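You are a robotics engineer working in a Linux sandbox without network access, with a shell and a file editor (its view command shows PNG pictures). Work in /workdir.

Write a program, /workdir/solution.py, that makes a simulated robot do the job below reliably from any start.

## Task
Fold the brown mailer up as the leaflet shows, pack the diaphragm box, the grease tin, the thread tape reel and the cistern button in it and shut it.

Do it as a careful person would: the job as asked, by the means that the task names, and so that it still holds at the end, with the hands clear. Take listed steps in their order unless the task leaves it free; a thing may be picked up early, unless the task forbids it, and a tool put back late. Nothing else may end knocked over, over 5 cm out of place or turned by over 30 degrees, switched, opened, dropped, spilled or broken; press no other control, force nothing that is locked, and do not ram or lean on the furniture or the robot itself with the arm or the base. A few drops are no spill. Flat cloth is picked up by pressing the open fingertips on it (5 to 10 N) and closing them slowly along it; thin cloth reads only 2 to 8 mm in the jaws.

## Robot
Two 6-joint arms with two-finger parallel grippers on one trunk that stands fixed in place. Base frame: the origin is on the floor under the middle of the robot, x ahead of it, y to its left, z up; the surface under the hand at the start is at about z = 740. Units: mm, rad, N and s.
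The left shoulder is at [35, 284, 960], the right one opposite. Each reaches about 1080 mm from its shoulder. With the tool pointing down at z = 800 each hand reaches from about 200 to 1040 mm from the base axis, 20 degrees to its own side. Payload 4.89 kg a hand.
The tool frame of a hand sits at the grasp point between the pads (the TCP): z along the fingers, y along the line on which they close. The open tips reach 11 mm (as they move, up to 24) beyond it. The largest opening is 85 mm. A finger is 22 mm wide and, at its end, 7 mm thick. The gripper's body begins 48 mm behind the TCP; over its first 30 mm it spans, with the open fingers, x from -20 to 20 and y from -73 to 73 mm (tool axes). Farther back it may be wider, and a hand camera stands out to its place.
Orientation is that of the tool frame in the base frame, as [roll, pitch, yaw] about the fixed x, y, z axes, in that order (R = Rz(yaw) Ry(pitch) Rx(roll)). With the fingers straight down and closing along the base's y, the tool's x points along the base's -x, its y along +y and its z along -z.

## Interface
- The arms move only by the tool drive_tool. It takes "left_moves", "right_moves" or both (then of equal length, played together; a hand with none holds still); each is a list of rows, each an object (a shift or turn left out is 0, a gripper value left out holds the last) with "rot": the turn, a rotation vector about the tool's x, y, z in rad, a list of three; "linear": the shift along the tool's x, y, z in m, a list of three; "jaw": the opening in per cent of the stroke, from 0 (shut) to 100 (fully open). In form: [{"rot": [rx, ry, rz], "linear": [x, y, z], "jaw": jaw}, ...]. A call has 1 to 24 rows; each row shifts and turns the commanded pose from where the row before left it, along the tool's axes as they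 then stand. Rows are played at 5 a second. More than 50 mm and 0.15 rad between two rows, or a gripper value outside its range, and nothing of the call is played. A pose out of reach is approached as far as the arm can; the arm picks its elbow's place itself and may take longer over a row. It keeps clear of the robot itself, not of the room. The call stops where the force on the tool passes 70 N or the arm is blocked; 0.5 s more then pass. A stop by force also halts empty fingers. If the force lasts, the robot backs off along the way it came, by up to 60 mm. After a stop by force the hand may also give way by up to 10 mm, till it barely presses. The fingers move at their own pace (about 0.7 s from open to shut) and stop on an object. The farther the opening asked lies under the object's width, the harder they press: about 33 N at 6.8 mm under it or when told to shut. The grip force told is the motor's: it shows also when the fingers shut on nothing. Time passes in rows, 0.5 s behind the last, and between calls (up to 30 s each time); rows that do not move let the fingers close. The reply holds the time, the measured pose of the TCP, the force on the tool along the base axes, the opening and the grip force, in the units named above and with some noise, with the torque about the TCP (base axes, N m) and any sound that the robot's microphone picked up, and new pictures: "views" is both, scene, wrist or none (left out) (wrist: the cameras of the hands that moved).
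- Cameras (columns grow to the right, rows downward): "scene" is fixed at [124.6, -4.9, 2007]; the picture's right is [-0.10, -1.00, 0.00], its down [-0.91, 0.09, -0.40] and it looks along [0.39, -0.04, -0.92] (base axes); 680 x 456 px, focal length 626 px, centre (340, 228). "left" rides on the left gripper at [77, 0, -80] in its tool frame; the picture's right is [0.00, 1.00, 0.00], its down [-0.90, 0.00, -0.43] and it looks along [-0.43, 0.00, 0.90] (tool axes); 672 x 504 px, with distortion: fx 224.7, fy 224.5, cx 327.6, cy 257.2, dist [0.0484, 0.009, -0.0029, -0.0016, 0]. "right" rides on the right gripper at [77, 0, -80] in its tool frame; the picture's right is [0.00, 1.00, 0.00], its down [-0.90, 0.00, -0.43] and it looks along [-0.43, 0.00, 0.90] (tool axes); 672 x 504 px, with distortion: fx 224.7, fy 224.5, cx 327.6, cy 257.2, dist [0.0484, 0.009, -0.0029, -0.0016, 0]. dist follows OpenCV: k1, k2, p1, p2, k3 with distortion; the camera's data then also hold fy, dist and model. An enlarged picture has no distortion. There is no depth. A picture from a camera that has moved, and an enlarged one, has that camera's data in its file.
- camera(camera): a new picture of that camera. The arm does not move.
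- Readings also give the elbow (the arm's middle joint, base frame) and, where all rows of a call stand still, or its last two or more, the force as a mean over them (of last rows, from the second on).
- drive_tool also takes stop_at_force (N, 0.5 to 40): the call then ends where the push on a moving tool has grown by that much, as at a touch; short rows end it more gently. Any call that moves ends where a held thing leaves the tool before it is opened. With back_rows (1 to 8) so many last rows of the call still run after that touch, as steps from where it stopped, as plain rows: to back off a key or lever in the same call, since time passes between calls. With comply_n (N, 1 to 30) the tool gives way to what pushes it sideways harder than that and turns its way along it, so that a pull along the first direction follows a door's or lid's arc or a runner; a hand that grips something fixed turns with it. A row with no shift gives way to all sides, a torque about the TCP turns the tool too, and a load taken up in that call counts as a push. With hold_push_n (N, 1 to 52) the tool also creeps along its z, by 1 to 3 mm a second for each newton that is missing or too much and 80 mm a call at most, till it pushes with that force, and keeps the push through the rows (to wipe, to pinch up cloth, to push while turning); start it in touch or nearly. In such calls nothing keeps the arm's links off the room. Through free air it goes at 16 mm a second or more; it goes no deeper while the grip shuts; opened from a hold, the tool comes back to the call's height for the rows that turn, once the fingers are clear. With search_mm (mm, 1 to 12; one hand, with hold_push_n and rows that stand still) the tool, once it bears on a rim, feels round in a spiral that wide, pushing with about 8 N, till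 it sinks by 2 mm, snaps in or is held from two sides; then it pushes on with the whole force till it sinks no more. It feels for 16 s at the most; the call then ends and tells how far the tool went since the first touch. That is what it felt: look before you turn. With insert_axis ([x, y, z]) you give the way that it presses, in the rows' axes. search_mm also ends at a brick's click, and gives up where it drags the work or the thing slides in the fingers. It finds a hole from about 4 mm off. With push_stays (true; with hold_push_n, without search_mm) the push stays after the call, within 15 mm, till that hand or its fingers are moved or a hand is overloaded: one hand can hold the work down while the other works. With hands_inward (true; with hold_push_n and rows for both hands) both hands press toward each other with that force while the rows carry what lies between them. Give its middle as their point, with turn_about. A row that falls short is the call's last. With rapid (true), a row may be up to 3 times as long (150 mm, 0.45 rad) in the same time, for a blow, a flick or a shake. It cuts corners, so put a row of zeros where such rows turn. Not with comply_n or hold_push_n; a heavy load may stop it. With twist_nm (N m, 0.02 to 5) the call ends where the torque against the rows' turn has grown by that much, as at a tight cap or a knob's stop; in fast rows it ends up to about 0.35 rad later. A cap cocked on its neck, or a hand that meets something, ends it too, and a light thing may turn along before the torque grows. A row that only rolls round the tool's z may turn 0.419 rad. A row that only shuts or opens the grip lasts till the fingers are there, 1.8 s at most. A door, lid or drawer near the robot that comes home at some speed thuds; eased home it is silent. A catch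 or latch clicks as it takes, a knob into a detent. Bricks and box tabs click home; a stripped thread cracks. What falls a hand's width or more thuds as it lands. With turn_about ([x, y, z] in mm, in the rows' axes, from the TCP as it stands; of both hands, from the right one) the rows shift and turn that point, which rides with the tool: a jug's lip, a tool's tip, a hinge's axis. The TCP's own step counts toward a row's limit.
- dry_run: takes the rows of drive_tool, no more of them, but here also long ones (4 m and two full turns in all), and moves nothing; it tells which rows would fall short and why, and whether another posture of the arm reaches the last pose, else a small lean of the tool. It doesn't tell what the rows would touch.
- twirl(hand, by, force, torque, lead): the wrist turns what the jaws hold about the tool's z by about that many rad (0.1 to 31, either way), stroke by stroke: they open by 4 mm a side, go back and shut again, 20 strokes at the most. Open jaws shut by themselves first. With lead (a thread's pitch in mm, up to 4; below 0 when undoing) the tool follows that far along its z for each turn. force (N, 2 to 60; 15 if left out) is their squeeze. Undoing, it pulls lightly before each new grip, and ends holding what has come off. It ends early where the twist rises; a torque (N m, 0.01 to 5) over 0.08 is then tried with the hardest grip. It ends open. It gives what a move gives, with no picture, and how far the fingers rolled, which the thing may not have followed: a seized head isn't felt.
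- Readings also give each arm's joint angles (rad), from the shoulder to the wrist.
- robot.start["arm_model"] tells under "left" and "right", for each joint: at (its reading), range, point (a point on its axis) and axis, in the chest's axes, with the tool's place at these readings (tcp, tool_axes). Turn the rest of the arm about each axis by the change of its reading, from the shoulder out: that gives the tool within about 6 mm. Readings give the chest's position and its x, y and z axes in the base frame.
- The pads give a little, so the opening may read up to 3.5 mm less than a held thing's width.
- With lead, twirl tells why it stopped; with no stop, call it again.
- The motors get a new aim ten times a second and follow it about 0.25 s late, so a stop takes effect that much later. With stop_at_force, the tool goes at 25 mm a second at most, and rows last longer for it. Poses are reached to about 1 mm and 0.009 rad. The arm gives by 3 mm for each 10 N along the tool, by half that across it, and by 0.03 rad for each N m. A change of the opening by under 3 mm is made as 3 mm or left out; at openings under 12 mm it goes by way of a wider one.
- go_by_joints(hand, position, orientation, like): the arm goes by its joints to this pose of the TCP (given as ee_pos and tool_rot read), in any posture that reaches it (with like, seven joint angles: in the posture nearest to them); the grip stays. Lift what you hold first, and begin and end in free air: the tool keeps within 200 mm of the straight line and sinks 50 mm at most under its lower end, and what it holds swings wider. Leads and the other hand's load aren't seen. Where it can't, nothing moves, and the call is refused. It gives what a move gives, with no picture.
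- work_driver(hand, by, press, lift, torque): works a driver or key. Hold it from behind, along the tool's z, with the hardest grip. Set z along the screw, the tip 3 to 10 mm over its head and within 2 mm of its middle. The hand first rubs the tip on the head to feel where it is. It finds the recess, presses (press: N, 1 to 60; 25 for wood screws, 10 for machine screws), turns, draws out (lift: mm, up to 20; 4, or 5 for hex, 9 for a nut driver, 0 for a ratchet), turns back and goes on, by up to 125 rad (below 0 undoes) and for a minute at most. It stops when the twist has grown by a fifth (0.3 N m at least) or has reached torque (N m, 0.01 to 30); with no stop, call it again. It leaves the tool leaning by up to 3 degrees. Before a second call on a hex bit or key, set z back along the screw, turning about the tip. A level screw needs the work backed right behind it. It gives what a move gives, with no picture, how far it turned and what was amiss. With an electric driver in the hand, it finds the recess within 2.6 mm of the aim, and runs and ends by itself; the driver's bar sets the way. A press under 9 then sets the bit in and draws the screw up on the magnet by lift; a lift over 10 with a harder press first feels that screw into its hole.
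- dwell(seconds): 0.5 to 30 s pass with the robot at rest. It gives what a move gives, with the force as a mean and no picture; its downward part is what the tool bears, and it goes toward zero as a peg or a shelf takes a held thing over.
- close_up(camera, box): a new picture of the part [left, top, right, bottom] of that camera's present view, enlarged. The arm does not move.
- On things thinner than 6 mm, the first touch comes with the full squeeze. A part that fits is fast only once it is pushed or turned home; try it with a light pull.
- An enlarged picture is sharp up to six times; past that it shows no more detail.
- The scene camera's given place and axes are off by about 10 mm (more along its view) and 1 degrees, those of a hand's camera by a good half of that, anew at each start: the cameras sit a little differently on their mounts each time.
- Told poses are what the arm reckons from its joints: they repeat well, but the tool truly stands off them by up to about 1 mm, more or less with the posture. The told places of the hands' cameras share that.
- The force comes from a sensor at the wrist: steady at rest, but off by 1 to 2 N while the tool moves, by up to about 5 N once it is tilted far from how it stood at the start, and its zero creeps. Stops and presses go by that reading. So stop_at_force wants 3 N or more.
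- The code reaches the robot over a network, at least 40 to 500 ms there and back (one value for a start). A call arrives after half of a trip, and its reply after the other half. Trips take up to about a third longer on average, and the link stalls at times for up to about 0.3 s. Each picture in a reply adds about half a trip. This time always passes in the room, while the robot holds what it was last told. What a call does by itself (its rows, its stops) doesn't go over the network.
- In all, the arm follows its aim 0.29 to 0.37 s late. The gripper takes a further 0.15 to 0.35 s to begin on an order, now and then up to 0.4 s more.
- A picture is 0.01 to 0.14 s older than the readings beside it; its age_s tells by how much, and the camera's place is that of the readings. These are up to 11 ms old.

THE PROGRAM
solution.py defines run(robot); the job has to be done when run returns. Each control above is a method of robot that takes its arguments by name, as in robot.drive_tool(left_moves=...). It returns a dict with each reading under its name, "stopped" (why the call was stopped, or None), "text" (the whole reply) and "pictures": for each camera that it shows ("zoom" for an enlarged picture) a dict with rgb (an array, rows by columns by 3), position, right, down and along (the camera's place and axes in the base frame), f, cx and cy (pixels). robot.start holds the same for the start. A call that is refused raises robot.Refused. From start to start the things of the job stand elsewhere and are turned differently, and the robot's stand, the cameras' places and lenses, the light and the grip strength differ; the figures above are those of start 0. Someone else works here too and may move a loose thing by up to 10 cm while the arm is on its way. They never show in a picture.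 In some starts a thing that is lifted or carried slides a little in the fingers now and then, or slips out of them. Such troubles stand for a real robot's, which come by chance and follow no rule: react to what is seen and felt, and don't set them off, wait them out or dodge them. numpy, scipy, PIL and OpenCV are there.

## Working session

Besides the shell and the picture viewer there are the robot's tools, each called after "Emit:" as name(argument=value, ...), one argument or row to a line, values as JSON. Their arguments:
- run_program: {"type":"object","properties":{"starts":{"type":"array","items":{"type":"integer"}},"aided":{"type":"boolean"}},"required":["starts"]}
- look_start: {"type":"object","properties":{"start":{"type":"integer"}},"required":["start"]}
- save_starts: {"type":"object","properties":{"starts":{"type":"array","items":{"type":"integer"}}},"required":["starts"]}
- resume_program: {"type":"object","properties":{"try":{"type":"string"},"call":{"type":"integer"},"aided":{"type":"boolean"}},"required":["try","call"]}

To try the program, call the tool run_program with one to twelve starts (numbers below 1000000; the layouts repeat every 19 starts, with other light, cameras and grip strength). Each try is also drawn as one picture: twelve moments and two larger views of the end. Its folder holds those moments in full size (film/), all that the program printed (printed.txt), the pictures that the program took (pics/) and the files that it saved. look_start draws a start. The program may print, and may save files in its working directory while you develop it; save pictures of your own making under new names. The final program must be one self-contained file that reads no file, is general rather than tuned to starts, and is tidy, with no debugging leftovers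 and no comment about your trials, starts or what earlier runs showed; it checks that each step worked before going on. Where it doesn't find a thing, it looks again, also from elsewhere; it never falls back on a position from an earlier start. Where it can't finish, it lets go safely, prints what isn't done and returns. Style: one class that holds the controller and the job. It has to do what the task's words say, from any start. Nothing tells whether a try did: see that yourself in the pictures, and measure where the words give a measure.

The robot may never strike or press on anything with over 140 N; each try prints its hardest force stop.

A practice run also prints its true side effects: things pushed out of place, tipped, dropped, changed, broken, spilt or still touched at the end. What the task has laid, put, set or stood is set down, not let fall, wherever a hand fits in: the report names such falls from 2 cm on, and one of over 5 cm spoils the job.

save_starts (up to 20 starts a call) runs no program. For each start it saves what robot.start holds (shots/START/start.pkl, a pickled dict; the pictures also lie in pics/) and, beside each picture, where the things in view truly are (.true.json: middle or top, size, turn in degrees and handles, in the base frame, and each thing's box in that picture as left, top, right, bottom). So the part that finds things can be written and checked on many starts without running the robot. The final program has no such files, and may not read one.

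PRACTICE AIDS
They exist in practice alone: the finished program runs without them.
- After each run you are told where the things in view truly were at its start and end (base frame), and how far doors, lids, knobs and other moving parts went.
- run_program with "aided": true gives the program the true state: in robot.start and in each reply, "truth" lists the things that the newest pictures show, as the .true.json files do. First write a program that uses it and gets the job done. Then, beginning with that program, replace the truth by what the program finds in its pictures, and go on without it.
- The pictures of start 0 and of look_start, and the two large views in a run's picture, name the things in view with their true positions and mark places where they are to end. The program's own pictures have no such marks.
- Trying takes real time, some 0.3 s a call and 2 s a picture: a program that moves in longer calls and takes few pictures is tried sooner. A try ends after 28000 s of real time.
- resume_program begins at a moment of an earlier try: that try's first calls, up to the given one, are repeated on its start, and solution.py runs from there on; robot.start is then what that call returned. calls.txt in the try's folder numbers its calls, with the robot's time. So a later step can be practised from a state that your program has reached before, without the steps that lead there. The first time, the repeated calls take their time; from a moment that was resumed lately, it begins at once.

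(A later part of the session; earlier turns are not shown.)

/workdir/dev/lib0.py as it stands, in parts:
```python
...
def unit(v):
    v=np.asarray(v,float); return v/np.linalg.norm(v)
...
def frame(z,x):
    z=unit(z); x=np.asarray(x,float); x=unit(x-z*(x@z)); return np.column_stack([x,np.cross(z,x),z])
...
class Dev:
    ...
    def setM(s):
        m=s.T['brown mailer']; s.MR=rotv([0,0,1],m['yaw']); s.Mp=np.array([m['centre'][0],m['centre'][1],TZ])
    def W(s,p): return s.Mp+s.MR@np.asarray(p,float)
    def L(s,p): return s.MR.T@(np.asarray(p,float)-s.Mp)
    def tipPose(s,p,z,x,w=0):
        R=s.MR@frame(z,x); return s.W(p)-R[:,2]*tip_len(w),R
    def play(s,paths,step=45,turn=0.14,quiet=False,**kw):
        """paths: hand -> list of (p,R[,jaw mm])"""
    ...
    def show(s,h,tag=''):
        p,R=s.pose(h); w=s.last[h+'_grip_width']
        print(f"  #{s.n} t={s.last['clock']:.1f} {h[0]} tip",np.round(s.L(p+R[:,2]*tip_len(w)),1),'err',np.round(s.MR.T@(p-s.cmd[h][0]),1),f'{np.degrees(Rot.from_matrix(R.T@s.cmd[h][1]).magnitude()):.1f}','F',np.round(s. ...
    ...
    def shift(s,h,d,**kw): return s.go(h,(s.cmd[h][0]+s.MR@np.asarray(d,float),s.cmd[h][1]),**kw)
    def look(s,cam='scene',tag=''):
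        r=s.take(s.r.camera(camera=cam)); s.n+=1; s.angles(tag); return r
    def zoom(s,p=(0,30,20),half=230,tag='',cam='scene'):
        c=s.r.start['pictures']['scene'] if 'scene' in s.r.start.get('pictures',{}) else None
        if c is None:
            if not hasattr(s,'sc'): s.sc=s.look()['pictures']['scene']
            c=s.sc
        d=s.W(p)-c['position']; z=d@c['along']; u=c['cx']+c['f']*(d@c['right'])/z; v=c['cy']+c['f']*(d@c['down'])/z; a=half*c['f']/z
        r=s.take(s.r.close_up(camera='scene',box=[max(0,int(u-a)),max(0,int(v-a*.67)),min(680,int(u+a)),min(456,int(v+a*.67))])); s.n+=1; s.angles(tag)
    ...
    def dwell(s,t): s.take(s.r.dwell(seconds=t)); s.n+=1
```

Emit:
run_program(
  starts=[6],
  aided=true,
)

```text
start 6: the program ran to its end; ended at 24 s after 13 calls; force stops 0; side effects: kit box is still touched; picture: runs/011_start6/film.png
truly, at the start (base frame, mm): brown mailer middle [659.0, 110.0, 741.0], turned -76.0 degrees; diaphragm box middle [833.0, 322.0, 749.0], turned -34.0 degrees; brown mailer inside top [663.0, 111.0, 743.0], turned -76.0 degrees; grease tin middle [541.0, 469.0, 749.0], turned -89.0 degrees; thread tape reel middle [588.0, -285.0, 748.0], turned -179.0 degrees; cistern button middle [568.0, -124.0, 749.0], turned 110.0 degrees; brown mailer right front ear middle [610.0, -20.0, 741.0], turned to -0.0 degrees (shut 90.0, open 0.0); brown mailer right inner wall middle [701.0, -56.0, 741.0], turned to 0.0 degrees (shut 90.0, open 0.0); brown mailer left inner wall middle [617.0, 277.0, 741.0], turned to 0.0 degrees (shut 90.0, open 0.0); brown mailer right wall top middle [695.0, -30.0, 741.0], turned to 0.0 degrees (shut 90.0, open 0.0); brown mailer right outer wall middle [688.0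, -4.0, 741.0], turned to -0.0 degrees (shut 90.0, open 0.0); brown mailer left wall top middle [623.0, 251.0, 741.0], turned to 0.0 degrees (shut 90.0, open 0.0); brown mailer left back ear middle [708.0, 241.0, 741.0], turned to 0.0 degrees (shut 90.0, open 0.0); brown mailer front wall middle [581.0, 90.0, 741.0], turned to 0.0 degrees (shut 90.0, open 0.0); brown mailer left outer wall middle [630.0, 224.0, 741.0], turned to -0.0 degrees (shut 90.0, open 0.0); brown mailer left lid wing middle [791.0, 246.0, 741.0], turned to 0.0 degrees (shut 90.0, open 0.0)
truly, at the end (base frame, mm): brown mailer middle [667.0, 114.0, 741.0], turned -72.0 degrees; diaphragm box middle [833.0, 322.0, 749.0], turned -34.0 degrees; brown mailer inside top [671.0, 116.0, 743.0], turned -72.0 degrees; grease tin middle [541.0, 469.0, 749.0], turned -89.0 degrees; thread tape reel middle [588.0, -285.0, 748.0], turned -179.0 degrees; cistern button middle [568.0, -124.0, 749.0], turned 110.0 degrees; brown mailer left outer wall middle [630.0, 226.0, 742.0], turned to 0.0 degrees (shut 90.0, open 0.0); brown mailer front wall middle [591.0, 89.0, 742.0], turned to 1.0 degrees (shut 90.0, open 0.0); brown mailer left wall top middle [621.0, 252.0, 742.0], turned to -0.0 degrees (shut 90.0, open 0.0); brown mailer left front ear middle [556.0, 198.0, 742.0], turned to 0.0 degrees (shut 90.0, open 0.0); brown mailer left back ear middle [706.0, 248.0, 742.0], turned to 0.0 degrees (shut 90.0, open 0.0); brown mailer right front ear middle [628.0, -19.0, 742.0], turned to 0.0 degrees (shut 90.0, open 0.0); brown mailer back wall middle [744.0, 140.0, 741.0], turned to 0.0 degrees (shut 90.0, open 0.0); brown mailer left inner wall middle [613.0, 277.0, 742.0], turned to -0.0 degrees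 (shut 90.0, open 0.0); brown mailer right outer wall middle [704.0, 3.0, 742.0], turned to 0.0 degrees (shut 90.0, open 0.0); brown mailer left lid wing middle [789.0, 259.0, 742.0], turned to 0.0 degrees (shut 90.0, open 0.0)
truly, parts that move: brown mailer right front ear turns from 90 (shut) to 0 (open) degrees: -0 at the start, -0 to -0 on the way, 0 at the end; brown mailer right inner wall turns from 90 (shut) to 0 (open) degrees: 0 at the start, 0 to 0 on the way, 0 at the end; brown mailer left inner wall turns from 90 (shut) to 0 (open) degrees: 0 at the start, 0 to 0 on the way, -0 at the end; brown mailer right wall top turns from 90 (shut) to 0 (open) degrees: 0 at the start, 0 to 0 on the way, -0 at the end; brown mailer right outer wall turns from 90 (shut) to 0 (open) degrees: -0 at the start, -0 to -0 on the way, 0 at the end; brown mailer left wall top turns from 90 (shut) to 0 (open) degrees: 0 at the start, 0 to 0 on the way, -0 at the end; brown mailer left back ear turns from 90 (shut) to 0 (open) degrees: 0 at the start, 0 to 0 on the way, 0 at the end; brown mailer front wall turns from 90 (shut) to 0 (open) degrees: 0 at the start, 0 to 1 on the way, 1 at the end
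  #5 t=11.9 r tip [ 30.3 -97.9  30.8] err [ 0.2  0.  -0.3] 0.2 F [-0.5 -0.2 -0.3] w 0.0  
  #6 [lift 0] ([662.0, 111.0, 741.0], -74.0, 0) FW=1
  #8 t=16.5 r tip [ 30.1 -97.7  27.9] err [ 0.   0.5 -0.5] 0.2 F [-0.5 -0.3 -0.9] w 0.0  
  #9 [lift 1] ([665.0, 113.0, 741.0], -73.0, 0) FW=1
  #11 t=21.8 r tip [ 30.3 -98.8  30.2] err [ 0.2 -0.  -0.9] 0.2 F [-0.7 -0.4 -0.3] w 0.0  
  #12 [lift 2] ([667.0, 114.0, 741.0], -72.0, 0) FW=1
```

```bash
cd /workdir
cat > dev/e5.py <<'E'
def run(robot):
    d=Dev(robot); d.setM()
    zl=unit([-.45,.35,-.82])
    zr=unit([0,-1,-1]); R=d.MR@frame(zr,[0,1,0])
    def P(a,r=30):
        a=math.radians(a); c=np.array([-42,214+r*math.cos(a)+1.5*math.sin(a),1.5+r*math.sin(a)-1.5*math.cos(a)])
        return d.W(c)+11*R[:,0]-24.2*R[:,2],R
    p,_=P(-25)
    d.play({'left':[(*d.tipPose([30,150,80],zl,[0,1,0]),0),d.tipPose([5,150,16],zl,[0,1,0]),d.tipPose([5,150,15],zl,[0,1,0])],'right':[(p+[-40,-40,120],R,0),(p+[-30,0,-10],R),(p+[-6,0,-10],R)]})
    d.shift('left',[0,0,-20],stop_at_force=5,step=3,quiet=True)
    d.shift('left',[0,0,-4])
    cur=-25
    for a,b in((10,-25),(30,-25),(60,-10),(90,10),(115,30),(145,40)):
        d.play({'right':[P(t) for t in np.linspace(cur,a,5)[1:]]+[P(a)]*3}); d.look('right',f'at {a}')
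        d.play({'right':[P(t) for t in np.linspace(a,b,5)[1:]]+[P(b)]*3}); d.look('right',f'back {b}'); cur=b
    d.dwell(6); d.zoom((0,200,20),150)
E
cat dev/lib0.py dev/e5.py > solution.py
```

```text
(no output)
```

Emit:
run_program(
  starts=[8],
  aided=true,
)

```text
start 8: the program ran to its end; ended at 41 s after 29 calls; force stops 0; side effects: kit box lid is still touched; picture: runs/012_start8/film.png
truly, at the start (base frame, mm): brown mailer middle [778.0, -122.0, 741.0], turned 77.0 degrees; diaphragm box middle [996.0, 332.0, 749.0], turned -126.0 degrees; brown mailer inside top [774.0, -121.0, 743.0], turned 77.0 degrees; grease tin middle [792.0, 180.0, 749.0], turned 65.0 degrees; thread tape reel middle [644.0, -346.0, 748.0], turned 117.0 degrees; cistern button middle [813.0, -383.0, 749.0], turned 97.0 degrees; brown mailer left lid wing middle [599.0, -182.0, 741.0], turned to 0.0 degrees (shut 90.0, open 0.0); brown mailer right lid wing middle [643.0, 11.0, 741.0], turned to 0.0 degrees (shut 90.0, open 0.0); brown mailer left back ear middle [675.0, -216.0, 741.0], turned to 0.0 degrees (shut 90.0, open 0.0); brown mailer left inner wall middle [740.0, -289.0, 741.0], turned to 0.0 degrees (shut 90.0, open 0.0); brown mailer tuck flap middle [549.0, -69.0, 741.0], turned to -0.0 degrees (shut 90.0, open 0.0); brown mailer left wall top middle [746.0, -263.0, 741.0], turned to 0.0 degrees (shut 90.0, open 0.0); brown mailer left outer wall middle [752.0, -236.0, 741.0], turned to -0.0 degrees (shut 90.0, open 0.0); brown mailer right back ear middle [726.0, 7.0, 741.0], turned to 0.0 degrees (shut 90.0, open 0.0); brown mailer lid middle [623.0, -86.0, 741.0], turned to -0.0 degrees (shut 90.0, open 0.0); brown mailer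 back wall middle [699.0, -104.0, 741.0], turned to -0.0 degrees (shut 90.0, open 0.0)
truly, at the end (base frame, mm): brown mailer middle [827.0, -72.0, 742.0], turned 94.0 degrees; diaphragm box middle [996.0, 332.0, 749.0], turned -126.0 degrees; brown mailer inside top [823.0, -72.0, 743.0], turned 94.0 degrees; grease tin middle [792.0, 180.0, 749.0], turned 65.0 degrees; thread tape reel middle [644.0, -346.0, 748.0], turned 117.0 degrees; cistern button middle [813.0, -383.0, 749.0], turned 97.0 degrees; brown mailer lid middle [668.0, -84.0, 741.0], turned to -0.0 degrees (shut 90.0, open 0.0); brown mailer tuck flap middle [595.0, -90.0, 751.0], turned to 27.3 degrees (shut 90.0, open 0.0); brown mailer right lid wing middle [658.0, 15.0, 742.0], turned to 0.6 degrees (shut 90.0, open 0.0); brown mailer back wall middle [747.0, -78.0, 741.0], turned to -0.0 degrees (shut 90.0, open 0.0); brown mailer left lid wing middle [674.0, -183.0, 742.0], turned to 0.2 degrees (shut 90.0, open 0.0); brown mailer right back ear middle [739.0, 36.0, 742.0], turned to 0.1 degrees (shut 90.0, open 0.0); brown mailer left back ear middle [757.0, -192.0, 742.0], turned to 0.4 degrees (shut 90.0, open 0.0); brown mailer right outer wall middle [818.0, 46.0, 742.0], turned to 0.0 degrees (shut 90.0, open 0.0); brown mailer left outer wall middle [836.0, -189.0, 742.0], turned to -0.0 degrees (shut 90.0, open 0.0); brown mailer right wall top middle [816.0, 73.0, 742.0], turned to 0.0 degrees (shut 90.0, open 0.0)
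truly, parts that move: brown mailer left lid wing turns from 90 (shut) to 0 (open) degrees: 0 at the start, 0 to 0.2 on the way, 0.2 at the end; brown mailer right lid wing turns from 90 (shut) to 0 (open) degrees: 0 at the start, 0 to 0.6 on the way, 0.6 at the end; brown mailer left back ear turns from 90 (shut) to 0 (open) degrees: 0 at the start, 0 to 0.4 on the way, 0.4 at the end; brown mailer left inner wall turns from 90 (shut) to 0 (open) degrees: 0 at the start, 0 to 0 on the way, 0 at the end; brown mailer tuck flap turns from 90 (shut) to 0 (open) degrees: -0 at the start, -0 to 73.9 on the way, 27.3 at the end; brown mailer left wall top turns from 90 (shut) to 0 (open) degrees: 0 at the start, 0 to 0 on the way, 0 at the end; brown mailer left outer wall turns from 90 (shut) to 0 (open) degrees: -0 at the start, -0 to -0 on the way, -0 at the end; brown mailer right back ear turns from 90 (shut) to 0 (open) degrees: 0 at the start, 0 to 0.1 on the way, 0.1 at the end
  #1 t=3.2 l tip [  4.8 150.1  14.6] err [-0.2  0.1 -0.4] 0.3 F [ 0.7 -0.5  0. ] w 0.0  
  #1 t=3.2 r tip [-43.6 254.4 -30.1] err [-0.2  0.2  0.3] 0.3 F [-1.8  0.6  1.8] w 0.0  
  #3 t=5.9 l tip [  5.  150.    6.5] err [0.4 0.2 2.8] 0.1 F [0.7 2.1 8.7] w 0.0  
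  #4 t=8.1 r tip [-42.8 252.3  -2.2] err [-0.8  0.7  0.4] 0.3 F [-1.9  1.2 -2.7] w 0.0  
  #5 [at 10] ([779.0, -122.0, 742.0], 77.0, 0) lid=3 TF=9
  #6 t=10.4 r tip [-42.8 248.6 -19.7] err [-0.8  0.2  0.7] 0.2 F [-2.1  0.6  1.2] w 0.0  
  #7 [back -25] ([780.0, -121.0, 742.0], 78.0, 0) TF=2
  #8 t=12.8 r tip [-42.5 250.2   7.2] err [-0.5  1.6 -0.1] 0.5 F [-3.1  4.5 -2.9] w 0.0  
  #9 [at 30] ([780.0, -121.0, 742.0], 78.0, 0) lid=6 TF=13
  #10 t=15.1 r tip [-42.1 248.3 -20. ] err [-0.1 -0.1  0.4] 0.2 F [-2.1  0.1  1.2] w 0.0  
  #11 [back -25] ([780.0, -121.0, 742.0], 78.0, 0) TF=2
  #12 t=17.5 r tip [-42.7 239.7  19.4] err [-0.8  1.6  0.5] 0.4 F [-2.2  5.9 -1.9] w 0.0  
  #13 [at 60] ([782.0, -120.0, 742.0], 78.0, 0) lid=5 TF=36
  #14 t=19.8 r tip [-42.5 250.9 -13. ] err [-0.5 -0.2  0.1] 0.2 F [-2.5  0.5  1.6] w 0.0  
  #15 [back -10] ([781.0, -120.0, 742.0], 78.0, 0) TF=15
  #16 t=22.1 r tip [-43.1 225.9  22.6] err [-1.   2.5 -0.9] 0.6 F [-4.   8.2 -1.4] w 0.0  
  #17 [at 90] ([785.0, -115.0, 742.0], 80.0, 0) lid=5 TF=57
  #18 t=24.4 r tip [-42.1 251.6  -2. ] err [-0.1  0.   0.6] 0.2 F [-2.3  0.3  1.5] w 0.0  
  #19 [back 10] ([783.0, -115.0, 742.0], 80.0, 0) TF=27
  #20 t=26.8 r tip [-43.  212.7  22.3] err [-1.   2.1  0.8] 0.4 F [-4.1  6.3  1.2] w 0.0  
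  #21 [at 115] ([795.0, -106.0, 742.0], 84.0, 0) TF=74
  #22 t=29.1 r tip [-42.6 248.2   7.7] err [-0.6 -0.4  0.4] 0.2 F [-2.6 -0.1  1. ] w 0.0  
  #23 [back 30] ([795.0, -106.0, 742.0], 84.0, 0) TF=36
  #24 t=31.4 r tip [-43.1 199.5  15.1] err [-1.   1.4  2.9] 0.2 F [-6.2  7.7  7.2] w 0.0  
  #25 [at 145] ([827.0, -72.0, 742.0], 94.0, 0) RLW=1 TF=27
  #26 t=33.8 r tip [-42.4 245.2  12.4] err [-0.4 -0.5  0.6] 0.2 F [-2.2  0.5  1.5] w 0.0  
  #27 [back 40] ([827.0, -72.0, 741.0], 94.0, 0) RLW=1 TF=27
  #29 [] ([827.0, -72.0, 742.0], 94.0, 0) RLW=1 TF=27
```

```bash
cd /workdir; head -c 700 runs/012*/printed.txt
```

```text
  #1 t=3.2 l tip [  4.8 150.1  14.6] err [-0.2  0.1 -0.4] 0.3 F [ 0.7 -0.5  0. ] w 0.0  
  #1 t=3.2 r tip [-43.6 254.4 -30.1] err [-0.2  0.2  0.3] 0.3 F [-1.8  0.6  1.8] w 0.0  
  #3 t=5.9 l tip [  5.  150.    6.5] err [0.4 0.2 2.8] 0.1 F [0.7 2.1 8.7] w 0.0  
  #4 t=8.1 r tip [-42.8 252.3  -2.2] err [-0.8  0.7  0.4] 0.3 F [-1.9  1.2 -2.7] w 0.0  
  #5 [at 10] ([779.0, -122.0, 742.0], 77.0, 0) lid=3 TF=9
  #6 t=10.4 r tip [-42.8 248.6 -19.7] err [-0.8  0.2  0.7] 0.2 F [-2.1  0.6  1.2] w 0.0  
  #7 [back -25] ([780.0, -121.0, 742.0], 78.0, 0) TF=2
  #8 t=12.8 r tip [-42.5 250.2   7.2] err [-0.5  1.6 -0.1] 0.5 F [-3.1  4.5 -2.9] w 0.0  
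  #9 [at 30] ([780.0, -121.0, 742.0], 78.0, 0) lid=6 TF=1
```

```bash
cd /workdir
cat > dev/e5.py <<'E'
def run(robot):
    d=Dev(robot); d.look('right'); d.setM()
    zl=unit([0,.6,-.8]); dn=[0,0,-1]
    R=d.MR@frame(dn,[0,1,0])
    def P(a,r=35):
        t=math.radians(a); c=np.array([-20,214+r*math.cos(t)+1.5*math.sin(t),1.5+r*math.sin(t)-1.5*math.cos(t)])
        if a<90: c=np.array([-20,214+41*math.cos(t)+1.5,max(3,1.5+r*math.sin(t)-10*math.cos(t))])
        return d.W(c)+11*R[:,0]-24.2*R[:,2],R
    d.shift('left',[0,0,25],quiet=True)
    zl=unit([-.25,.55,-.8])
    d.play({'left':[(*d.tipPose([15,125,35],zl,[1,0,0],0),0),d.tipPose([15,125,14],zl,[1,0,0],0)],'right':[(P(20)[0]+[-10,0,20],R),P(20)]})
    d.shift('left',[0,0,-20],stop_at_force=5,step=3,quiet=True)
    d.shift('left',[0,0,-14])
    cur=20
    for a,b,w in((100,30,0),(130,40,0),(155,40,0),(176,40,0),(176,40,8)):
        d.play({'right':[P(t) for t in np.linspace(cur,a,8)[1:]]+[P(a)]*3}); d.look('right',f'at {a}')
        if w: d.shift('right',[0,0,-4],quiet=True); d.dwell(w); d.show('right'); d.look('right','held')
        d.play({'right':[P(t) for t in np.linspace(a,b,7)[1:]]+[P(b)]*2}); d.look('right',f'back {b}'); cur=b; d.setM()
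    d.dwell(5); d.zoom((0,200,20),150)
E
cat dev/lib0.py dev/e5.py > solution.py
```

```text
(no output)
```

Emit:
resume_program(
  try="012_start8",
  call=23,
  aided=true,
)

```text
start 8: the program ran to its end; ended at 79 s after 31 calls; force stops 0; side effects: kit box lid is still touched; picture: runs/013_start8/film.png
truly, at the start (base frame, mm): brown mailer middle [778.0, -122.0, 741.0], turned 77.0 degrees; diaphragm box middle [996.0, 332.0, 749.0], turned -126.0 degrees; brown mailer inside top [774.0, -121.0, 743.0], turned 77.0 degrees; grease tin middle [792.0, 180.0, 749.0], turned 65.0 degrees; thread tape reel middle [644.0, -346.0, 748.0], turned 117.0 degrees; cistern button middle [813.0, -383.0, 749.0], turned 97.0 degrees; brown mailer left lid wing middle [599.0, -182.0, 741.0], turned to 0.0 degrees (shut 90.0, open 0.0); brown mailer right lid wing middle [643.0, 11.0, 741.0], turned to 0.0 degrees (shut 90.0, open 0.0); brown mailer left back ear middle [675.0, -216.0, 741.0], turned to 0.0 degrees (shut 90.0, open 0.0); brown mailer left inner wall middle [740.0, -289.0, 741.0], turned to 0.0 degrees (shut 90.0, open 0.0); brown mailer tuck flap middle [549.0, -69.0, 741.0], turned to -0.0 degrees (shut 90.0, open 0.0); brown mailer left wall top middle [746.0, -263.0, 741.0], turned to 0.0 degrees (shut 90.0, open 0.0); brown mailer left outer wall middle [752.0, -236.0, 741.0], turned to -0.0 degrees (shut 90.0, open 0.0); brown mailer right back ear middle [726.0, 7.0, 741.0], turned to 0.0 degrees (shut 90.0, open 0.0); brown mailer lid middle [623.0, -86.0, 741.0], turned to -0.0 degrees (shut 90.0, open 0.0); brown mailer back wall middle [699.0, -104.0, 741.0], turned to -0.0 degrees (shut 90.0, open 0.0)
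truly, at the end (base frame, mm): brown mailer middle [794.0, -106.0, 742.0], turned 84.0 degrees; diaphragm box middle [996.0, 332.0, 749.0], turned -126.0 degrees; brown mailer inside top [791.0, -105.0, 743.0], turned 84.0 degrees; grease tin middle [792.0, 180.0, 749.0], turned 65.0 degrees; thread tape reel middle [644.0, -346.0, 748.0], turned 117.0 degrees; cistern button middle [813.0, -383.0, 749.0], turned 97.0 degrees; brown mailer back wall middle [714.0, -97.0, 741.0], turned to -0.1 degrees (shut 90.0, open 0.0); brown mailer tuck flap middle [586.0, -84.0, 762.0], turned to 103.3 degrees (shut 90.0, open 0.0); brown mailer lid middle [636.0, -89.0, 741.0], turned to 0.1 degrees (shut 90.0, open 0.0); brown mailer right lid wing middle [644.0, 9.0, 742.0], turned to 0.6 degrees (shut 90.0, open 0.0); brown mailer right back ear middle [727.0, 16.0, 742.0], turned to 0.2 degrees (shut 90.0, open 0.0); brown mailer left lid wing middle [624.0, -188.0, 742.0], turned to 0.4 degrees (shut 90.0, open 0.0); brown mailer left back ear middle [704.0, -211.0, 742.0], turned to 0.4 degrees (shut 90.0, open 0.0); brown mailer right outer wall middle [806.0, 11.0, 742.0], turned to 0.2 degrees (shut 90.0, open 0.0); brown mailer right wall top middle [809.0, 39.0, 742.0], turned to -0.0 degrees (shut 90.0, open 0.0); brown mailer left outer wall middle [783.0, -223.0, 742.0], turned to -0.0 degrees (shut 90.0, open 0.0)
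truly, parts that move: brown mailer left lid wing turns from 90 (shut) to 0 (open) degrees: 0 at the start, 0 to 0.4 on the way, 0.4 at the end; brown mailer right lid wing turns from 90 (shut) to 0 (open) degrees: 0 at the start, 0 to 0.6 on the way, 0.6 at the end; brown mailer left back ear turns from 90 (shut) to 0 (open) degrees: 0 at the start, 0 to 0.4 on the way, 0.4 at the end; brown mailer left inner wall turns from 90 (shut) to 0 (open) degrees: 0 at the start, 0 to 0 on the way, 0 at the end; brown mailer tuck flap turns from 90 (shut) to 0 (open) degrees: -0 at the start, -0 to 172 on the way, 103.3 at the end; brown mailer left wall top turns from 90 (shut) to 0 (open) degrees: 0 at the start, 0 to 0 on the way, 0 at the end; brown mailer left outer wall turns from 90 (shut) to 0 (open) degrees: -0 at the start, -0 to -0 on the way, -0 at the end; brown mailer right back ear turns from 90 (shut) to 0 (open) degrees: 0 at the start, 0 to 0.2 on the way, 0.2 at the end
  #1 [] ([795.0, -106.0, 742.0], 84.0, 0) TF=36
  #3 t=33.2 l tip [ 14.6 126.8  10.7] err [-0.5  1.8 -3.3] 0.3 F [-0.  -0.8 -0.1] w 0.0  
  #3 t=33.2 r tip [-20.2 264.8   3.9] err [-0.1 -0.3 -0.2] 0.2 F [-0.5  0.5  0.7] w 0.0  
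  #5 t=35.6 l tip [ 14.9 126.5   5.2] err [-0.2 -0.4 12.3] 0.3 F [ 0.4  3.8 28.3] w 0.0  
  #6 t=38.4 r tip [-20.6 222.8  35.7] err [-0.5  2.3 -0.5] 0.3 F [-0.5  4.5 -1.5] w 0.0  
  #7 [at 100] ([794.0, -106.0, 742.0], 84.0, 0) TF=97
  #8 t=40.9 r tip [-20.4 262.3  10.7] err [-0.3  0.3  0.4] 0.3 F [-0.8  0.1  0.5] w 0.0  
  #9 [back 30] ([794.0, -106.0, 742.0], 84.0, 0) TF=50
  #10 t=43.9 r tip [-20.2 205.2  29.7] err [-0.2  1.5  0.4] 0.2 F [-0.6  4.4  1.2] w 0.0  
  #11 [at 130] ([794.0, -106.0, 742.0], 84.0, 0) TF=127
  #12 t=46.4 r tip [-20.9 258.5  16.7] err [-0.8  0.6  0.4] 0.3 F [-0.9 -0.4  0.2] w 0.0  
  #13 [back 40] ([794.0, -106.0, 742.0], 84.0, 0) TF=66
  #14 t=49.4 r tip [-20.  195.   18.9] err [0.1 1.1 1.2] 0.2 F [-0.1  3.9  2.6] w 0.0  
  #15 [at 155] ([794.0, -106.0, 742.0], 84.0, 0) TF=152
  #16 t=51.9 r tip [-20.3 258.4  16.7] err [-0.2  0.5  0.4] 0.3 F [-0.5  0.1  0.5] w 0.0  
  #17 [back 40] ([794.0, -106.0, 742.0], 84.0, 0) TF=80
  #18 t=54.9 r tip [-20.1 191.    7. ] err [-0.1  0.9  1.6] 0.2 F [0.2 1.3 4.4] w 0.0  
  #19 [at 176] ([794.0, -106.0, 742.0], 84.0, 0) TF=172
  #20 t=57.4 r tip [-20.  258.2  16.6] err [0.1 0.3 0.3] 0.3 F [ 0.  -0.1  0.5] w 0.0  
  #21 [back 40] ([794.0, -106.0, 742.0], 84.0, 0) TF=91
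  #22 t=60.3 r tip [-20.1 190.7   7.3] err [-0.   0.6  1.9] 0.3 F [0.2 2.5 4.3] w 0.0  
  #23 [at 176] ([794.0, -106.0, 742.0], 84.0, 0) TF=172
  #25 t=70.1 r tip [-20.1 190.5   7. ] err [-0.   0.5  5.6] 0.4 F [-1.8  5.7 13.8] w 0.0  
  #26 [held] ([794.0, -106.0, 742.0], 84.0, 0) RLW=1 TF=172
  #27 t=72.6 r tip [-20.2 258.5  16. ] err [-0.1  0.6 -0.3] 0.2 F [-0.8  0.   1. ] w 0.0  
  #28 [back 40] ([794.0, -106.0, 742.0], 84.0, 0) RLW=1 TF=103
  #30 [] ([794.0, -106.0, 742.0], 84.0, 0) RLW=1 TF=103
  #31 [] ([794.0, -106.0, 742.0], 84.0, 0) RLW=1 TF=103
```

```bash
cd /workdir
cat > dev/e6.py <<'E'
def run(robot):
    d=Dev(robot); d.setM(); dn=[0,0,-1]
    zl=unit([.35,-.45,-.82])
    d.play({'left':[(*d.tipPose([-30,45,70],zl,[-1,0,0]),0),d.tipPose([0,15,16],zl,[-1,0,0])],'right':[(*d.tipPose([90,-125,100],dn,[0,-1,0],45),45),d.tipPose([0,-121,8],dn,[0,-1,0],45)]},quiet=True)
    d.shift('left',[0,0,-20],stop_at_force=5,step=3,quiet=True)
    d.shift('left',[0,0,-14])
    R=d.cmd['right'][1]
    d.shift('right',[0,0,-14],stop_at_force=3,step=1.5,quiet=True)
    z0=d.L(d.cmd['right'][0])[2]+0.3
    def arc(a,e,r=48):
        a=math.radians(a); return d.W([0,-56.5-11+e-r*math.cos(a)-1.5*math.sin(a),z0+r*math.sin(a)]),R
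    d.play({'right':[arc(0,-2),arc(0,2),arc(0,6)]})
    d.play({'right':[arc(a,6+a*.05) for a in(5,10,15)]}); d.look('left','front 15')
    d.play({'right':[arc(a,7) for a in(25,35,45)]}); d.look('left','front 45')
    d.play({'right':[arc(45,-30),(arc(45,-30)[0]+[0,0,50],R)]},quiet=True); d.look('left','rel'); d.setM()
    # side flap, force held
    d.play({'right':[(*d.tipPose([212,0,70],dn,[1,0,0]),0),d.tipPose([212,0,8],dn,[1,0,0])]},quiet=True)
    R=d.cmd['right'][1]
    d.shift('right',[0,0,-14],stop_at_force=3,step=1.5,quiet=True)
    z0=d.L(d.cmd['right'][0])[2]+0.4
    def arc(a,e,r=100):
        a=math.radians(a); return d.W([93.3+11-e+r*math.cos(a)+1.5*math.sin(a),0,z0+r*math.sin(a)]),R
    d.play({'right':[arc(0,-2)]},quiet=True)
    try:
        r=d.play({'right':[d.cmd['right']]*5},hold_push_n=4,insert_axis=[-1,0,0])
        e=93.3+11+100-d.L(d.cmd['right'][0])[0]; print('e',e)
        d.play({'right':[arc(a,e) for a in(2,5,10,15,20)]},hold_push_n=4,insert_axis=[-1,0,0]); d.look('left','side 20')
        e=93.3+11+100*math.cos(.35)-d.L(d.cmd['right'][0])[0]; print('e',e)
        d.play({'right':[arc(a,e) for a in(25,30,35,40)]},hold_push_n=4,insert_axis=[-1,0,0]); d.look('left','side 40')
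    except Exception as x:
        print(x)
        d.play({'right':[arc(0,0),arc(0,2)]})
        d.play({'right':[arc(a,2) for a in(2,5,10,15,20)]}); d.look('left','side 20')
        d.play({'right':[arc(a,2) for a in(25,30,35,40)]}); d.look('left','side 40')
    d.shift('right',[40,0,0],quiet=True); d.zoom(tag='rel')
E
cat dev/lib0.py dev/e6.py > solution.py
```

```text
(no output)
```

Emit:
run_program(
  starts=[11],
  aided=true,
)

```text
start 11: the program ran to its end; ended at 28 s after 21 calls; force stops 0; side effects: kit box is still touched; picture: runs/014_start11/film.png
truly, at the start (base frame, mm): brown mailer middle [612.0, 57.0, 741.0], turned -90.0 degrees; diaphragm box middle [563.0, 340.0, 749.0], turned -45.0 degrees; brown mailer inside top [616.0, 57.0, 743.0], turned -90.0 degrees; grease tin middle [613.0, 461.0, 749.0], turned 11.0 degrees; thread tape reel middle [578.0, -212.0, 748.0], turned -37.0 degrees; cistern button middle [480.0, -148.0, 749.0], turned 33.0 degrees; brown mailer right front ear middle [532.0, -57.0, 741.0], turned to -0.0 degrees (shut 90.0, open 0.0); brown mailer right wall top middle [611.0, -88.0, 741.0], turned to 0.0 degrees (shut 90.0, open 0.0); brown mailer right inner wall middle [611.0, -114.0, 741.0], turned to 0.0 degrees (shut 90.0, open 0.0); brown mailer right outer wall middle [611.0, -60.0, 741.0], turned to -0.0 degrees (shut 90.0, open 0.0); brown mailer right back ear middle [691.0, -57.0, 741.0], turned to 0.0 degrees (shut 90.0, open 0.0); brown mailer front wall middle [532.0, 58.0, 741.0], turned to 0.0 degrees (shut 90.0, open 0.0); brown mailer back wall middle [692.0, 57.0, 741.0], turned to -0.0 degrees (shut 90.0, open 0.0); brown mailer right lid wing middle [773.0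, -42.0, 741.0], turned to 0.0 degrees (shut 90.0, open 0.0); brown mailer left inner wall middle [612.0, 229.0, 741.0], turned to 0.0 degrees (shut 90.0, open 0.0); brown mailer lid middle [771.0, 57.0, 741.0], turned to -0.0 degrees (shut 90.0, open 0.0)
truly, at the end (base frame, mm): brown mailer middle [621.0, 60.0, 741.0], turned -90.0 degrees; diaphragm box middle [563.0, 340.0, 749.0], turned -45.0 degrees; brown mailer inside top [625.0, 60.0, 743.0], turned -90.0 degrees; thread tape reel middle [578.0, -212.0, 748.0], turned -37.0 degrees; cistern button middle [480.0, -148.0, 749.0], turned 33.0 degrees; brown mailer back wall middle [701.0, 60.0, 741.0], turned to 0.0 degrees (shut 90.0, open 0.0); brown mailer right inner wall middle [621.0, -112.0, 743.0], turned to 1.2 degrees (shut 90.0, open 0.0); brown mailer front wall middle [540.0, 60.0, 743.0], turned to 3.4 degrees (shut 90.0, open 0.0); brown mailer right wall top middle [621.0, -85.0, 742.0], turned to 1.0 degrees (shut 90.0, open 0.0); brown mailer left outer wall middle [620.0, 178.0, 742.0], turned to 0.6 degrees (shut 90.0, open 0.0); brown mailer left back ear middle [699.0, 175.0, 742.0], turned to 0.0 degrees (shut 90.0, open 0.0); brown mailer right outer wall middle [621.0, -57.0, 742.0], turned to 0.0 degrees (shut 90.0, open 0.0); brown mailer right back ear middle [700.0, -54.0, 742.0], turned to 0.0 degrees (shut 90.0, open 0.0); brown mailer left wall top middle [620.0, 205.0, 742.0], turned to -0.0 degrees (shut 90.0, open 0.0); brown mailer lid middle [780.0, 60.0, 742.0], turned to -0.0 degrees (shut 90.0, open 0.0); brown mailer left front ear middle [541.0, 174.0, 743.0], turned to 0.0 degrees (shut 90.0, open 0.0)
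truly, parts that move: brown mailer right front ear turns from 90 (shut) to 0 (open) degrees: -0 at the start, -0 to -0 on the way, 0 at the end; brown mailer right wall top turns from 90 (shut) to 0 (open) degrees: 0 at the start, 0 to 1 on the way, 1 at the end; brown mailer right inner wall turns from 90 (shut) to 0 (open) degrees: 0 at the start, 0 to 1.2 on the way, 1.2 at the end; brown mailer right outer wall turns from 90 (shut) to 0 (open) degrees: -0 at the start, -0 to 0.6 on the way, 0 at the end; brown mailer right back ear turns from 90 (shut) to 0 (open) degrees: 0 at the start, 0 to 0 on the way, 0 at the end; brown mailer front wall turns from 90 (shut) to 0 (open) degrees: 0 at the start, 0 to 6.8 on the way, 3.4 at the end; brown mailer back wall turns from 90 (shut) to 0 (open) degrees: -0 at the start, -0 to 1.6 on the way, 0 at the end; brown mailer right lid wing turns from 90 (shut) to 0 (open) degrees: 0 at the start, 0 to 0 on the way, 0 at the end
  #3 t=6.5 l tip [-0.6 15.6  6. ] err [ 0.2  0.5 12.4] 0.6 F [-0.5 -6.6 32.3] w 0.0  
  #5 t=10.2 r tip [   0.9 -111.1    0.4] err [ 0.9 -1.5  0.1] 0.2 F [-0.  -5.9  1.9] w 45.5  
  #6 t=11.5 r tip [   1.3 -109.7   10.8] err [ 1.3 -2.  -1.8] 0.4 F [ 0.3 -5.  -2.6] w 45.2  
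  #7 [front 15] ([617.0, 58.0, 743.0], -90.0, 2) BW=2 FW=7
  #8 t=13.1 r tip [  0.9 -95.5  33.3] err [ 0.9  0.  -0.8] 0.1 F [-0.3 -0.9 -0.5] w 45.2  
  #9 [front 45] ([621.0, 58.0, 741.0], -90.0, 0) FW=3 LOW=1 ROW=1
  #11 [rel] ([620.0, 58.0, 741.0], -90.0, 0) FW=3 LOW=1 ROW=1
  #15 t=23.3 r tip [2.036e+02 2.000e-01 2.000e-01] err [0. 0. 0.] 0.0 F [ 3.2 -0.1 -1.2] w 0.0  
e 0.9000000000000057
  #16 t=25.1 r tip [ 1.975e+02 -1.000e-01  3.420e+01] err [0. 0. 0.] 0.0 F [-0.8 -1.1 -0.9] w 0.0  
  #17 [side 20] ([621.0, 60.0, 741.0], -90.0, 0) FW=3 LOW=1 RIW=1 RWT=1
e 0.6372712847378921
  #18 t=26.9 r tip [176.    0.5  65. ] err [0. 0. 0.] 0.0 F [ 0.5 -0.2 -1.3] w 0.0  
  #19 [side 40] ([621.0, 60.0, 741.0], -90.0, 0) FW=3 LOW=1 RIW=1 RWT=1
  #21 [rel] ([621.0, 60.0, 741.0], -90.0, 0) FW=3 LOW=1 RIW=1 RWT=1
```

```bash
cd /workdir
cat > dev/e7.py <<'E'
def run(robot):
    d=Dev(robot); d.setM(); dn=[0,0,-1]
    for p in((-100,-30,0),(100,-30,0),(0,170,0)): d.zoom(p,150)
    zl=unit([.5,0,-.86])
    d.play({'left':[(*d.tipPose([-10,0,70],zl,[-1,0,0],70),70),d.tipPose([20,0,14],zl,[-1,0,0],70)],'right':[(*d.tipPose([212,0,70],dn,[1,0,0]),0),d.tipPose([210,0,7],dn,[1,0,0])]},quiet=True)
    d.shift('left',[0,0,-20],stop_at_force=4,step=3,quiet=True)
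    d.shift('left',[0,0,-5])
    R=d.cmd['right'][1]
    d.shift('right',[0,0,-14],stop_at_force=3,step=1.5,quiet=True)
    z0=d.L(d.cmd['right'][0])[2]+0.2
    def arc(h,e,r=54):
        return d.W([192.6+11-e-(r-math.sqrt(r*r-h*h)),0,z0+h]),R
    d.play({'right':[arc(0,-1),arc(0,1),arc(0,2.5)]})
    d.play({'right':[arc(h,2.5+.1*h) for h in(2,5,10,15)]}); d.look('left','side 15')
    d.play({'right':[arc(h,2.5+.1*h) for h in(22,29,36,42)]}); d.look('left','side 42')
    d.shift('right',[45,0,0],quiet=True); d.look('left','rel')
    # lid end
    d.shift('right',[0,0,70],quiet=True);d.shift('left',[0,0,20],quiet=True); d.setM()
    zl=unit([.4,.2,-.86])
    d.play({'left':[(*d.tipPose([0,10,30],zl,[0,-1,0],70),70),d.tipPose([0,10,20],zl,[0,-1,0],70)],'right':[d.tipPose([100,230,100],dn,[0,-1,0]),d.tipPose([0,272,100],dn,[0,-1,0])]},quiet=True)
    zl=unit([0,.45,-.86])
    d.play({'left':[(*d.tipPose([0,10,14],zl,[0,-1,0],70),70)],'right':[d.tipPose([0,272,7],dn,[0,-1,0])]},quiet=True)
    d.shift('left',[0,0,-20],stop_at_force=4,step=3,quiet=True)
    d.shift('left',[0,0,-5])
    R=d.cmd['right'][1]
    d.shift('right',[0,0,-14],stop_at_force=3,step=1.5,quiet=True)
    z0=d.L(d.cmd['right'][0])[2]+0.2
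    def arc(h,e,r=150):
        return d.W([0,255+11-e-(r-math.sqrt(r*r-h*h)),z0+h]),R
    d.play({'right':[arc(0,-1),arc(0,1),arc(0,2.5)]})
    d.play({'right':[arc(h,2.5+.05*h) for h in(2,6,14,24)]}); d.look('left','lid 24')
    d.play({'right':[arc(h,2.5+.05*h) for h in(40,60,80,100)]}); d.look('left','lid 100')
    d.zoom((0,100,50),250)
E
cat dev/lib0.py dev/e7.py > solution.py
```

```text
(no output)
```

Emit:
run_program(
  starts=[9],
  aided=true,
)

```text
start 9: the program ran to its end; ended at 33 s after 27 calls; force stops 0; side effects: kit box is still touched; picture: runs/015_start9/film.png
truly, at the start (base frame, mm): brown mailer middle [571.0, 46.0, 741.0], turned -69.0 degrees; diaphragm box middle [614.0, 321.0, 749.0], turned -30.0 degrees; brown mailer inside top [574.0, 48.0, 743.0], turned -69.0 degrees; grease tin middle [705.0, 270.0, 749.0], turned 15.0 degrees; thread tape reel middle [571.0, -238.0, 748.0], turned -128.0 degrees; cistern button middle [740.0, -180.0, 749.0], turned 111.0 degrees; brown mailer right inner wall middle [632.0, -114.0, 741.0], turned to 0.0 degrees (shut 90.0, open 0.0); brown mailer right wall top middle [622.0, -89.0, 741.0], turned to 0.0 degrees (shut 90.0, open 0.0); brown mailer right front ear middle [537.0, -89.0, 741.0], turned to -0.0 degrees (shut 90.0, open 0.0); brown mailer right outer wall middle [613.0, -64.0, 741.0], turned to 0.0 degrees (shut 90.0, open 0.0); brown mailer right back ear middle [685.0, -32.0, 741.0], turned to 0.0 degrees (shut 90.0, open 0.0); brown mailer left back ear middle [604.0, 181.0, 741.0], turned to 0.0 degrees (shut 90.0, open 0.0); brown mailer left inner wall middle [509.0, 207.0, 741.0], turned to 0.0 degrees (shut 90.0, open 0.0); brown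 mailer left lid wing middle [686.0, 196.0, 741.0], turned to 0.0 degrees (shut 90.0, open 0.0); brown mailer left wall top middle [519.0, 182.0, 741.0], turned to 0.0 degrees (shut 90.0, open 0.0); brown mailer left outer wall middle [529.0, 156.0, 741.0], turned to 0.0 degrees (shut 90.0, open 0.0)
truly, at the end (base frame, mm): brown mailer middle [570.0, 48.0, 741.0], turned -69.0 degrees; diaphragm box middle [614.0, 321.0, 749.0], turned -30.0 degrees; brown mailer inside top [574.0, 49.0, 743.0], turned -69.0 degrees; grease tin middle [705.0, 270.0, 749.0], turned 15.0 degrees; thread tape reel middle [571.0, -238.0, 748.0], turned -128.0 degrees; cistern button middle [740.0, -180.0, 749.0], turned 111.0 degrees; brown mailer back wall middle [646.0, 76.0, 742.0], turned to 0.0 degrees (shut 90.0, open 0.0); brown mailer front wall middle [495.0, 19.0, 742.0], turned to 0.0 degrees (shut 90.0, open 0.0); brown mailer tuck flap middle [790.0, 130.0, 742.0], turned to -0.0 degrees (shut 90.0, open 0.0); brown mailer left outer wall middle [529.0, 158.0, 742.0], turned to 0.0 degrees (shut 90.0, open 0.0); brown mailer right outer wall middle [612.0, -62.0, 742.0], turned to 0.5 degrees (shut 90.0, open 0.0); brown mailer left back ear middle [604.0, 183.0, 742.0], turned to 0.0 degrees (shut 90.0, open 0.0); brown mailer lid middle [719.0, 104.0, 742.0], turned to -0.0 degrees (shut 90.0, open 0.0); brown mailer left wall top middle [519.0, 183.0, 742.0], turned to -0.0 degrees (shut 90.0, open 0.0); brown mailer right back ear middle [685.0, -31.0, 742.0], turned to 0.0 degrees (shut 90.0, open 0.0); brown mailer right lid wing middle [756.0, 12.0, 742.0], turned to -0.0 degrees (shut 90.0, open 0.0)
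truly, parts that move: brown mailer right inner wall turns from 90 (shut) to 0 (open) degrees: 0 at the start, 0 to 0.2 on the way, 0.2 at the end; brown mailer right wall top turns from 90 (shut) to 0 (open) degrees: 0 at the start, 0 to 0.4 on the way, 0.4 at the end; brown mailer right front ear turns from 90 (shut) to 0 (open) degrees: -0 at the start, -0 to -0 on the way, 0 at the end; brown mailer right outer wall turns from 90 (shut) to 0 (open) degrees: 0 at the start, 0 to 1 on the way, 0.5 at the end; brown mailer right back ear turns from 90 (shut) to 0 (open) degrees: 0 at the start, 0 to 0 on the way, 0 at the end; brown mailer left back ear turns from 90 (shut) to 0 (open) degrees: 0 at the start, 0 to 0 on the way, 0 at the end; brown mailer left inner wall turns from 90 (shut) to 0 (open) degrees: 0 at the start, 0 to 0 on the way, 0 at the end; brown mailer left lid wing turns from 90 (shut) to 0 (open) degrees: 0 at the start, 0 to 0 on the way, 0 at the end
  #1 [] ([571.0, 46.0, 741.0], -69.0, 0) 
  #2 [] ([571.0, 46.0, 741.0], -69.0, 0) 
  #3 [] ([571.0, 46.0, 741.0], -69.0, 0) 
  #6 t=7.4 l tip [20.1  1.1  7.9] err [0.2 0.3 4.5] 0.2 F [-0.9 -0.3  8.6] w 71.2  
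  #8 t=11.1 r tip [ 2.016e+02  1.000e-01 -2.000e-01] err [ 0.4  0.2 -0.1] 0.3 F [ 1.5  0.2 -0.2] w 0.0  
  #9 t=12.7 r tip [197.3   0.6  14.4] err [-0.2  0.7 -0.5] 0.3 F [-0.2  0.1 -0.8] w 0.0  
  #10 [side 15] ([570.0, 50.0, 741.0], -69.0, 0) ROW=1
  #11 t=14.6 r tip [176.9  -0.3  41.5] err [ 0.  -0.2 -0.4] 0.2 F [ 0.6  1.2 -0.8] w 0.0  
  #12 [side 42] ([570.0, 50.0, 741.0], -69.0, 0) ROW=1
  #14 [rel] ([570.0, 50.0, 741.0], -69.0, 0) ROW=1
  # 17 TEXT right hand out of reach, approached as far as the arm can: row 14 (row 14: joint 3 at its end (1 is at the shoulder); short by 25.0 mm and 0.0 rad)
  # 18 TEXT right hand out of reach, approached as far as the arm can: row 1 (row 1: joint 3 at its end (1 is at the shoulder); short by 10.0 mm and 0.0 rad)
  #20 t=26.0 l tip [-0.7 10.8 15.5] err [-0.7  0.1  2.5] 0.3 F [-2.6  0.2  5.1] w 71.2  
  # 22 TEXT right hand out of reach, approached as far as the arm can: row 1 (row 1: joint 3 at its end (1 is at the shoulder); short by 18.0 mm and 0.0 rad)
  #22 t=29.8 r tip [ 39.9 251.3  69.7] err [0. 0. 0.] 0.0 F [ 0.5  0.5 -1. ] w 0.0  
  # 23 TEXT right hand out of reach, approached as far as the arm can: row 1 (row 1: joint 3 at its end (1 is at the shoulder); short by 39.0 mm and 0.0 rad)
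  #23 t=30.8 r tip [ 36.6 250.8  69.8] err [0. 0. 0.] 0.0 F [0.9 0.1 0.3] w 0.0  
  #24 [lid 24] ([570.0, 48.0, 741.0], -69.0, 0) 
  # 25 TEXT right hand out of reach, approached as far as the arm can: row 1 (row 1: joint 3 at its end (1 is at the shoulder); short by 19.0 mm and 0.0 rad)
  #25 t=32.1 r tip [ 30.5 249.9  76.3] err [0. 0. 0.] 0.0 F [ 0.2  0.3 -0.2] w 0.0  
  #26 [lid 100] ([570.0, 48.0, 741.0], -69.0, 0) 
  #27 [] ([570.0, 48.0, 741.0], -69.0, 0)
```

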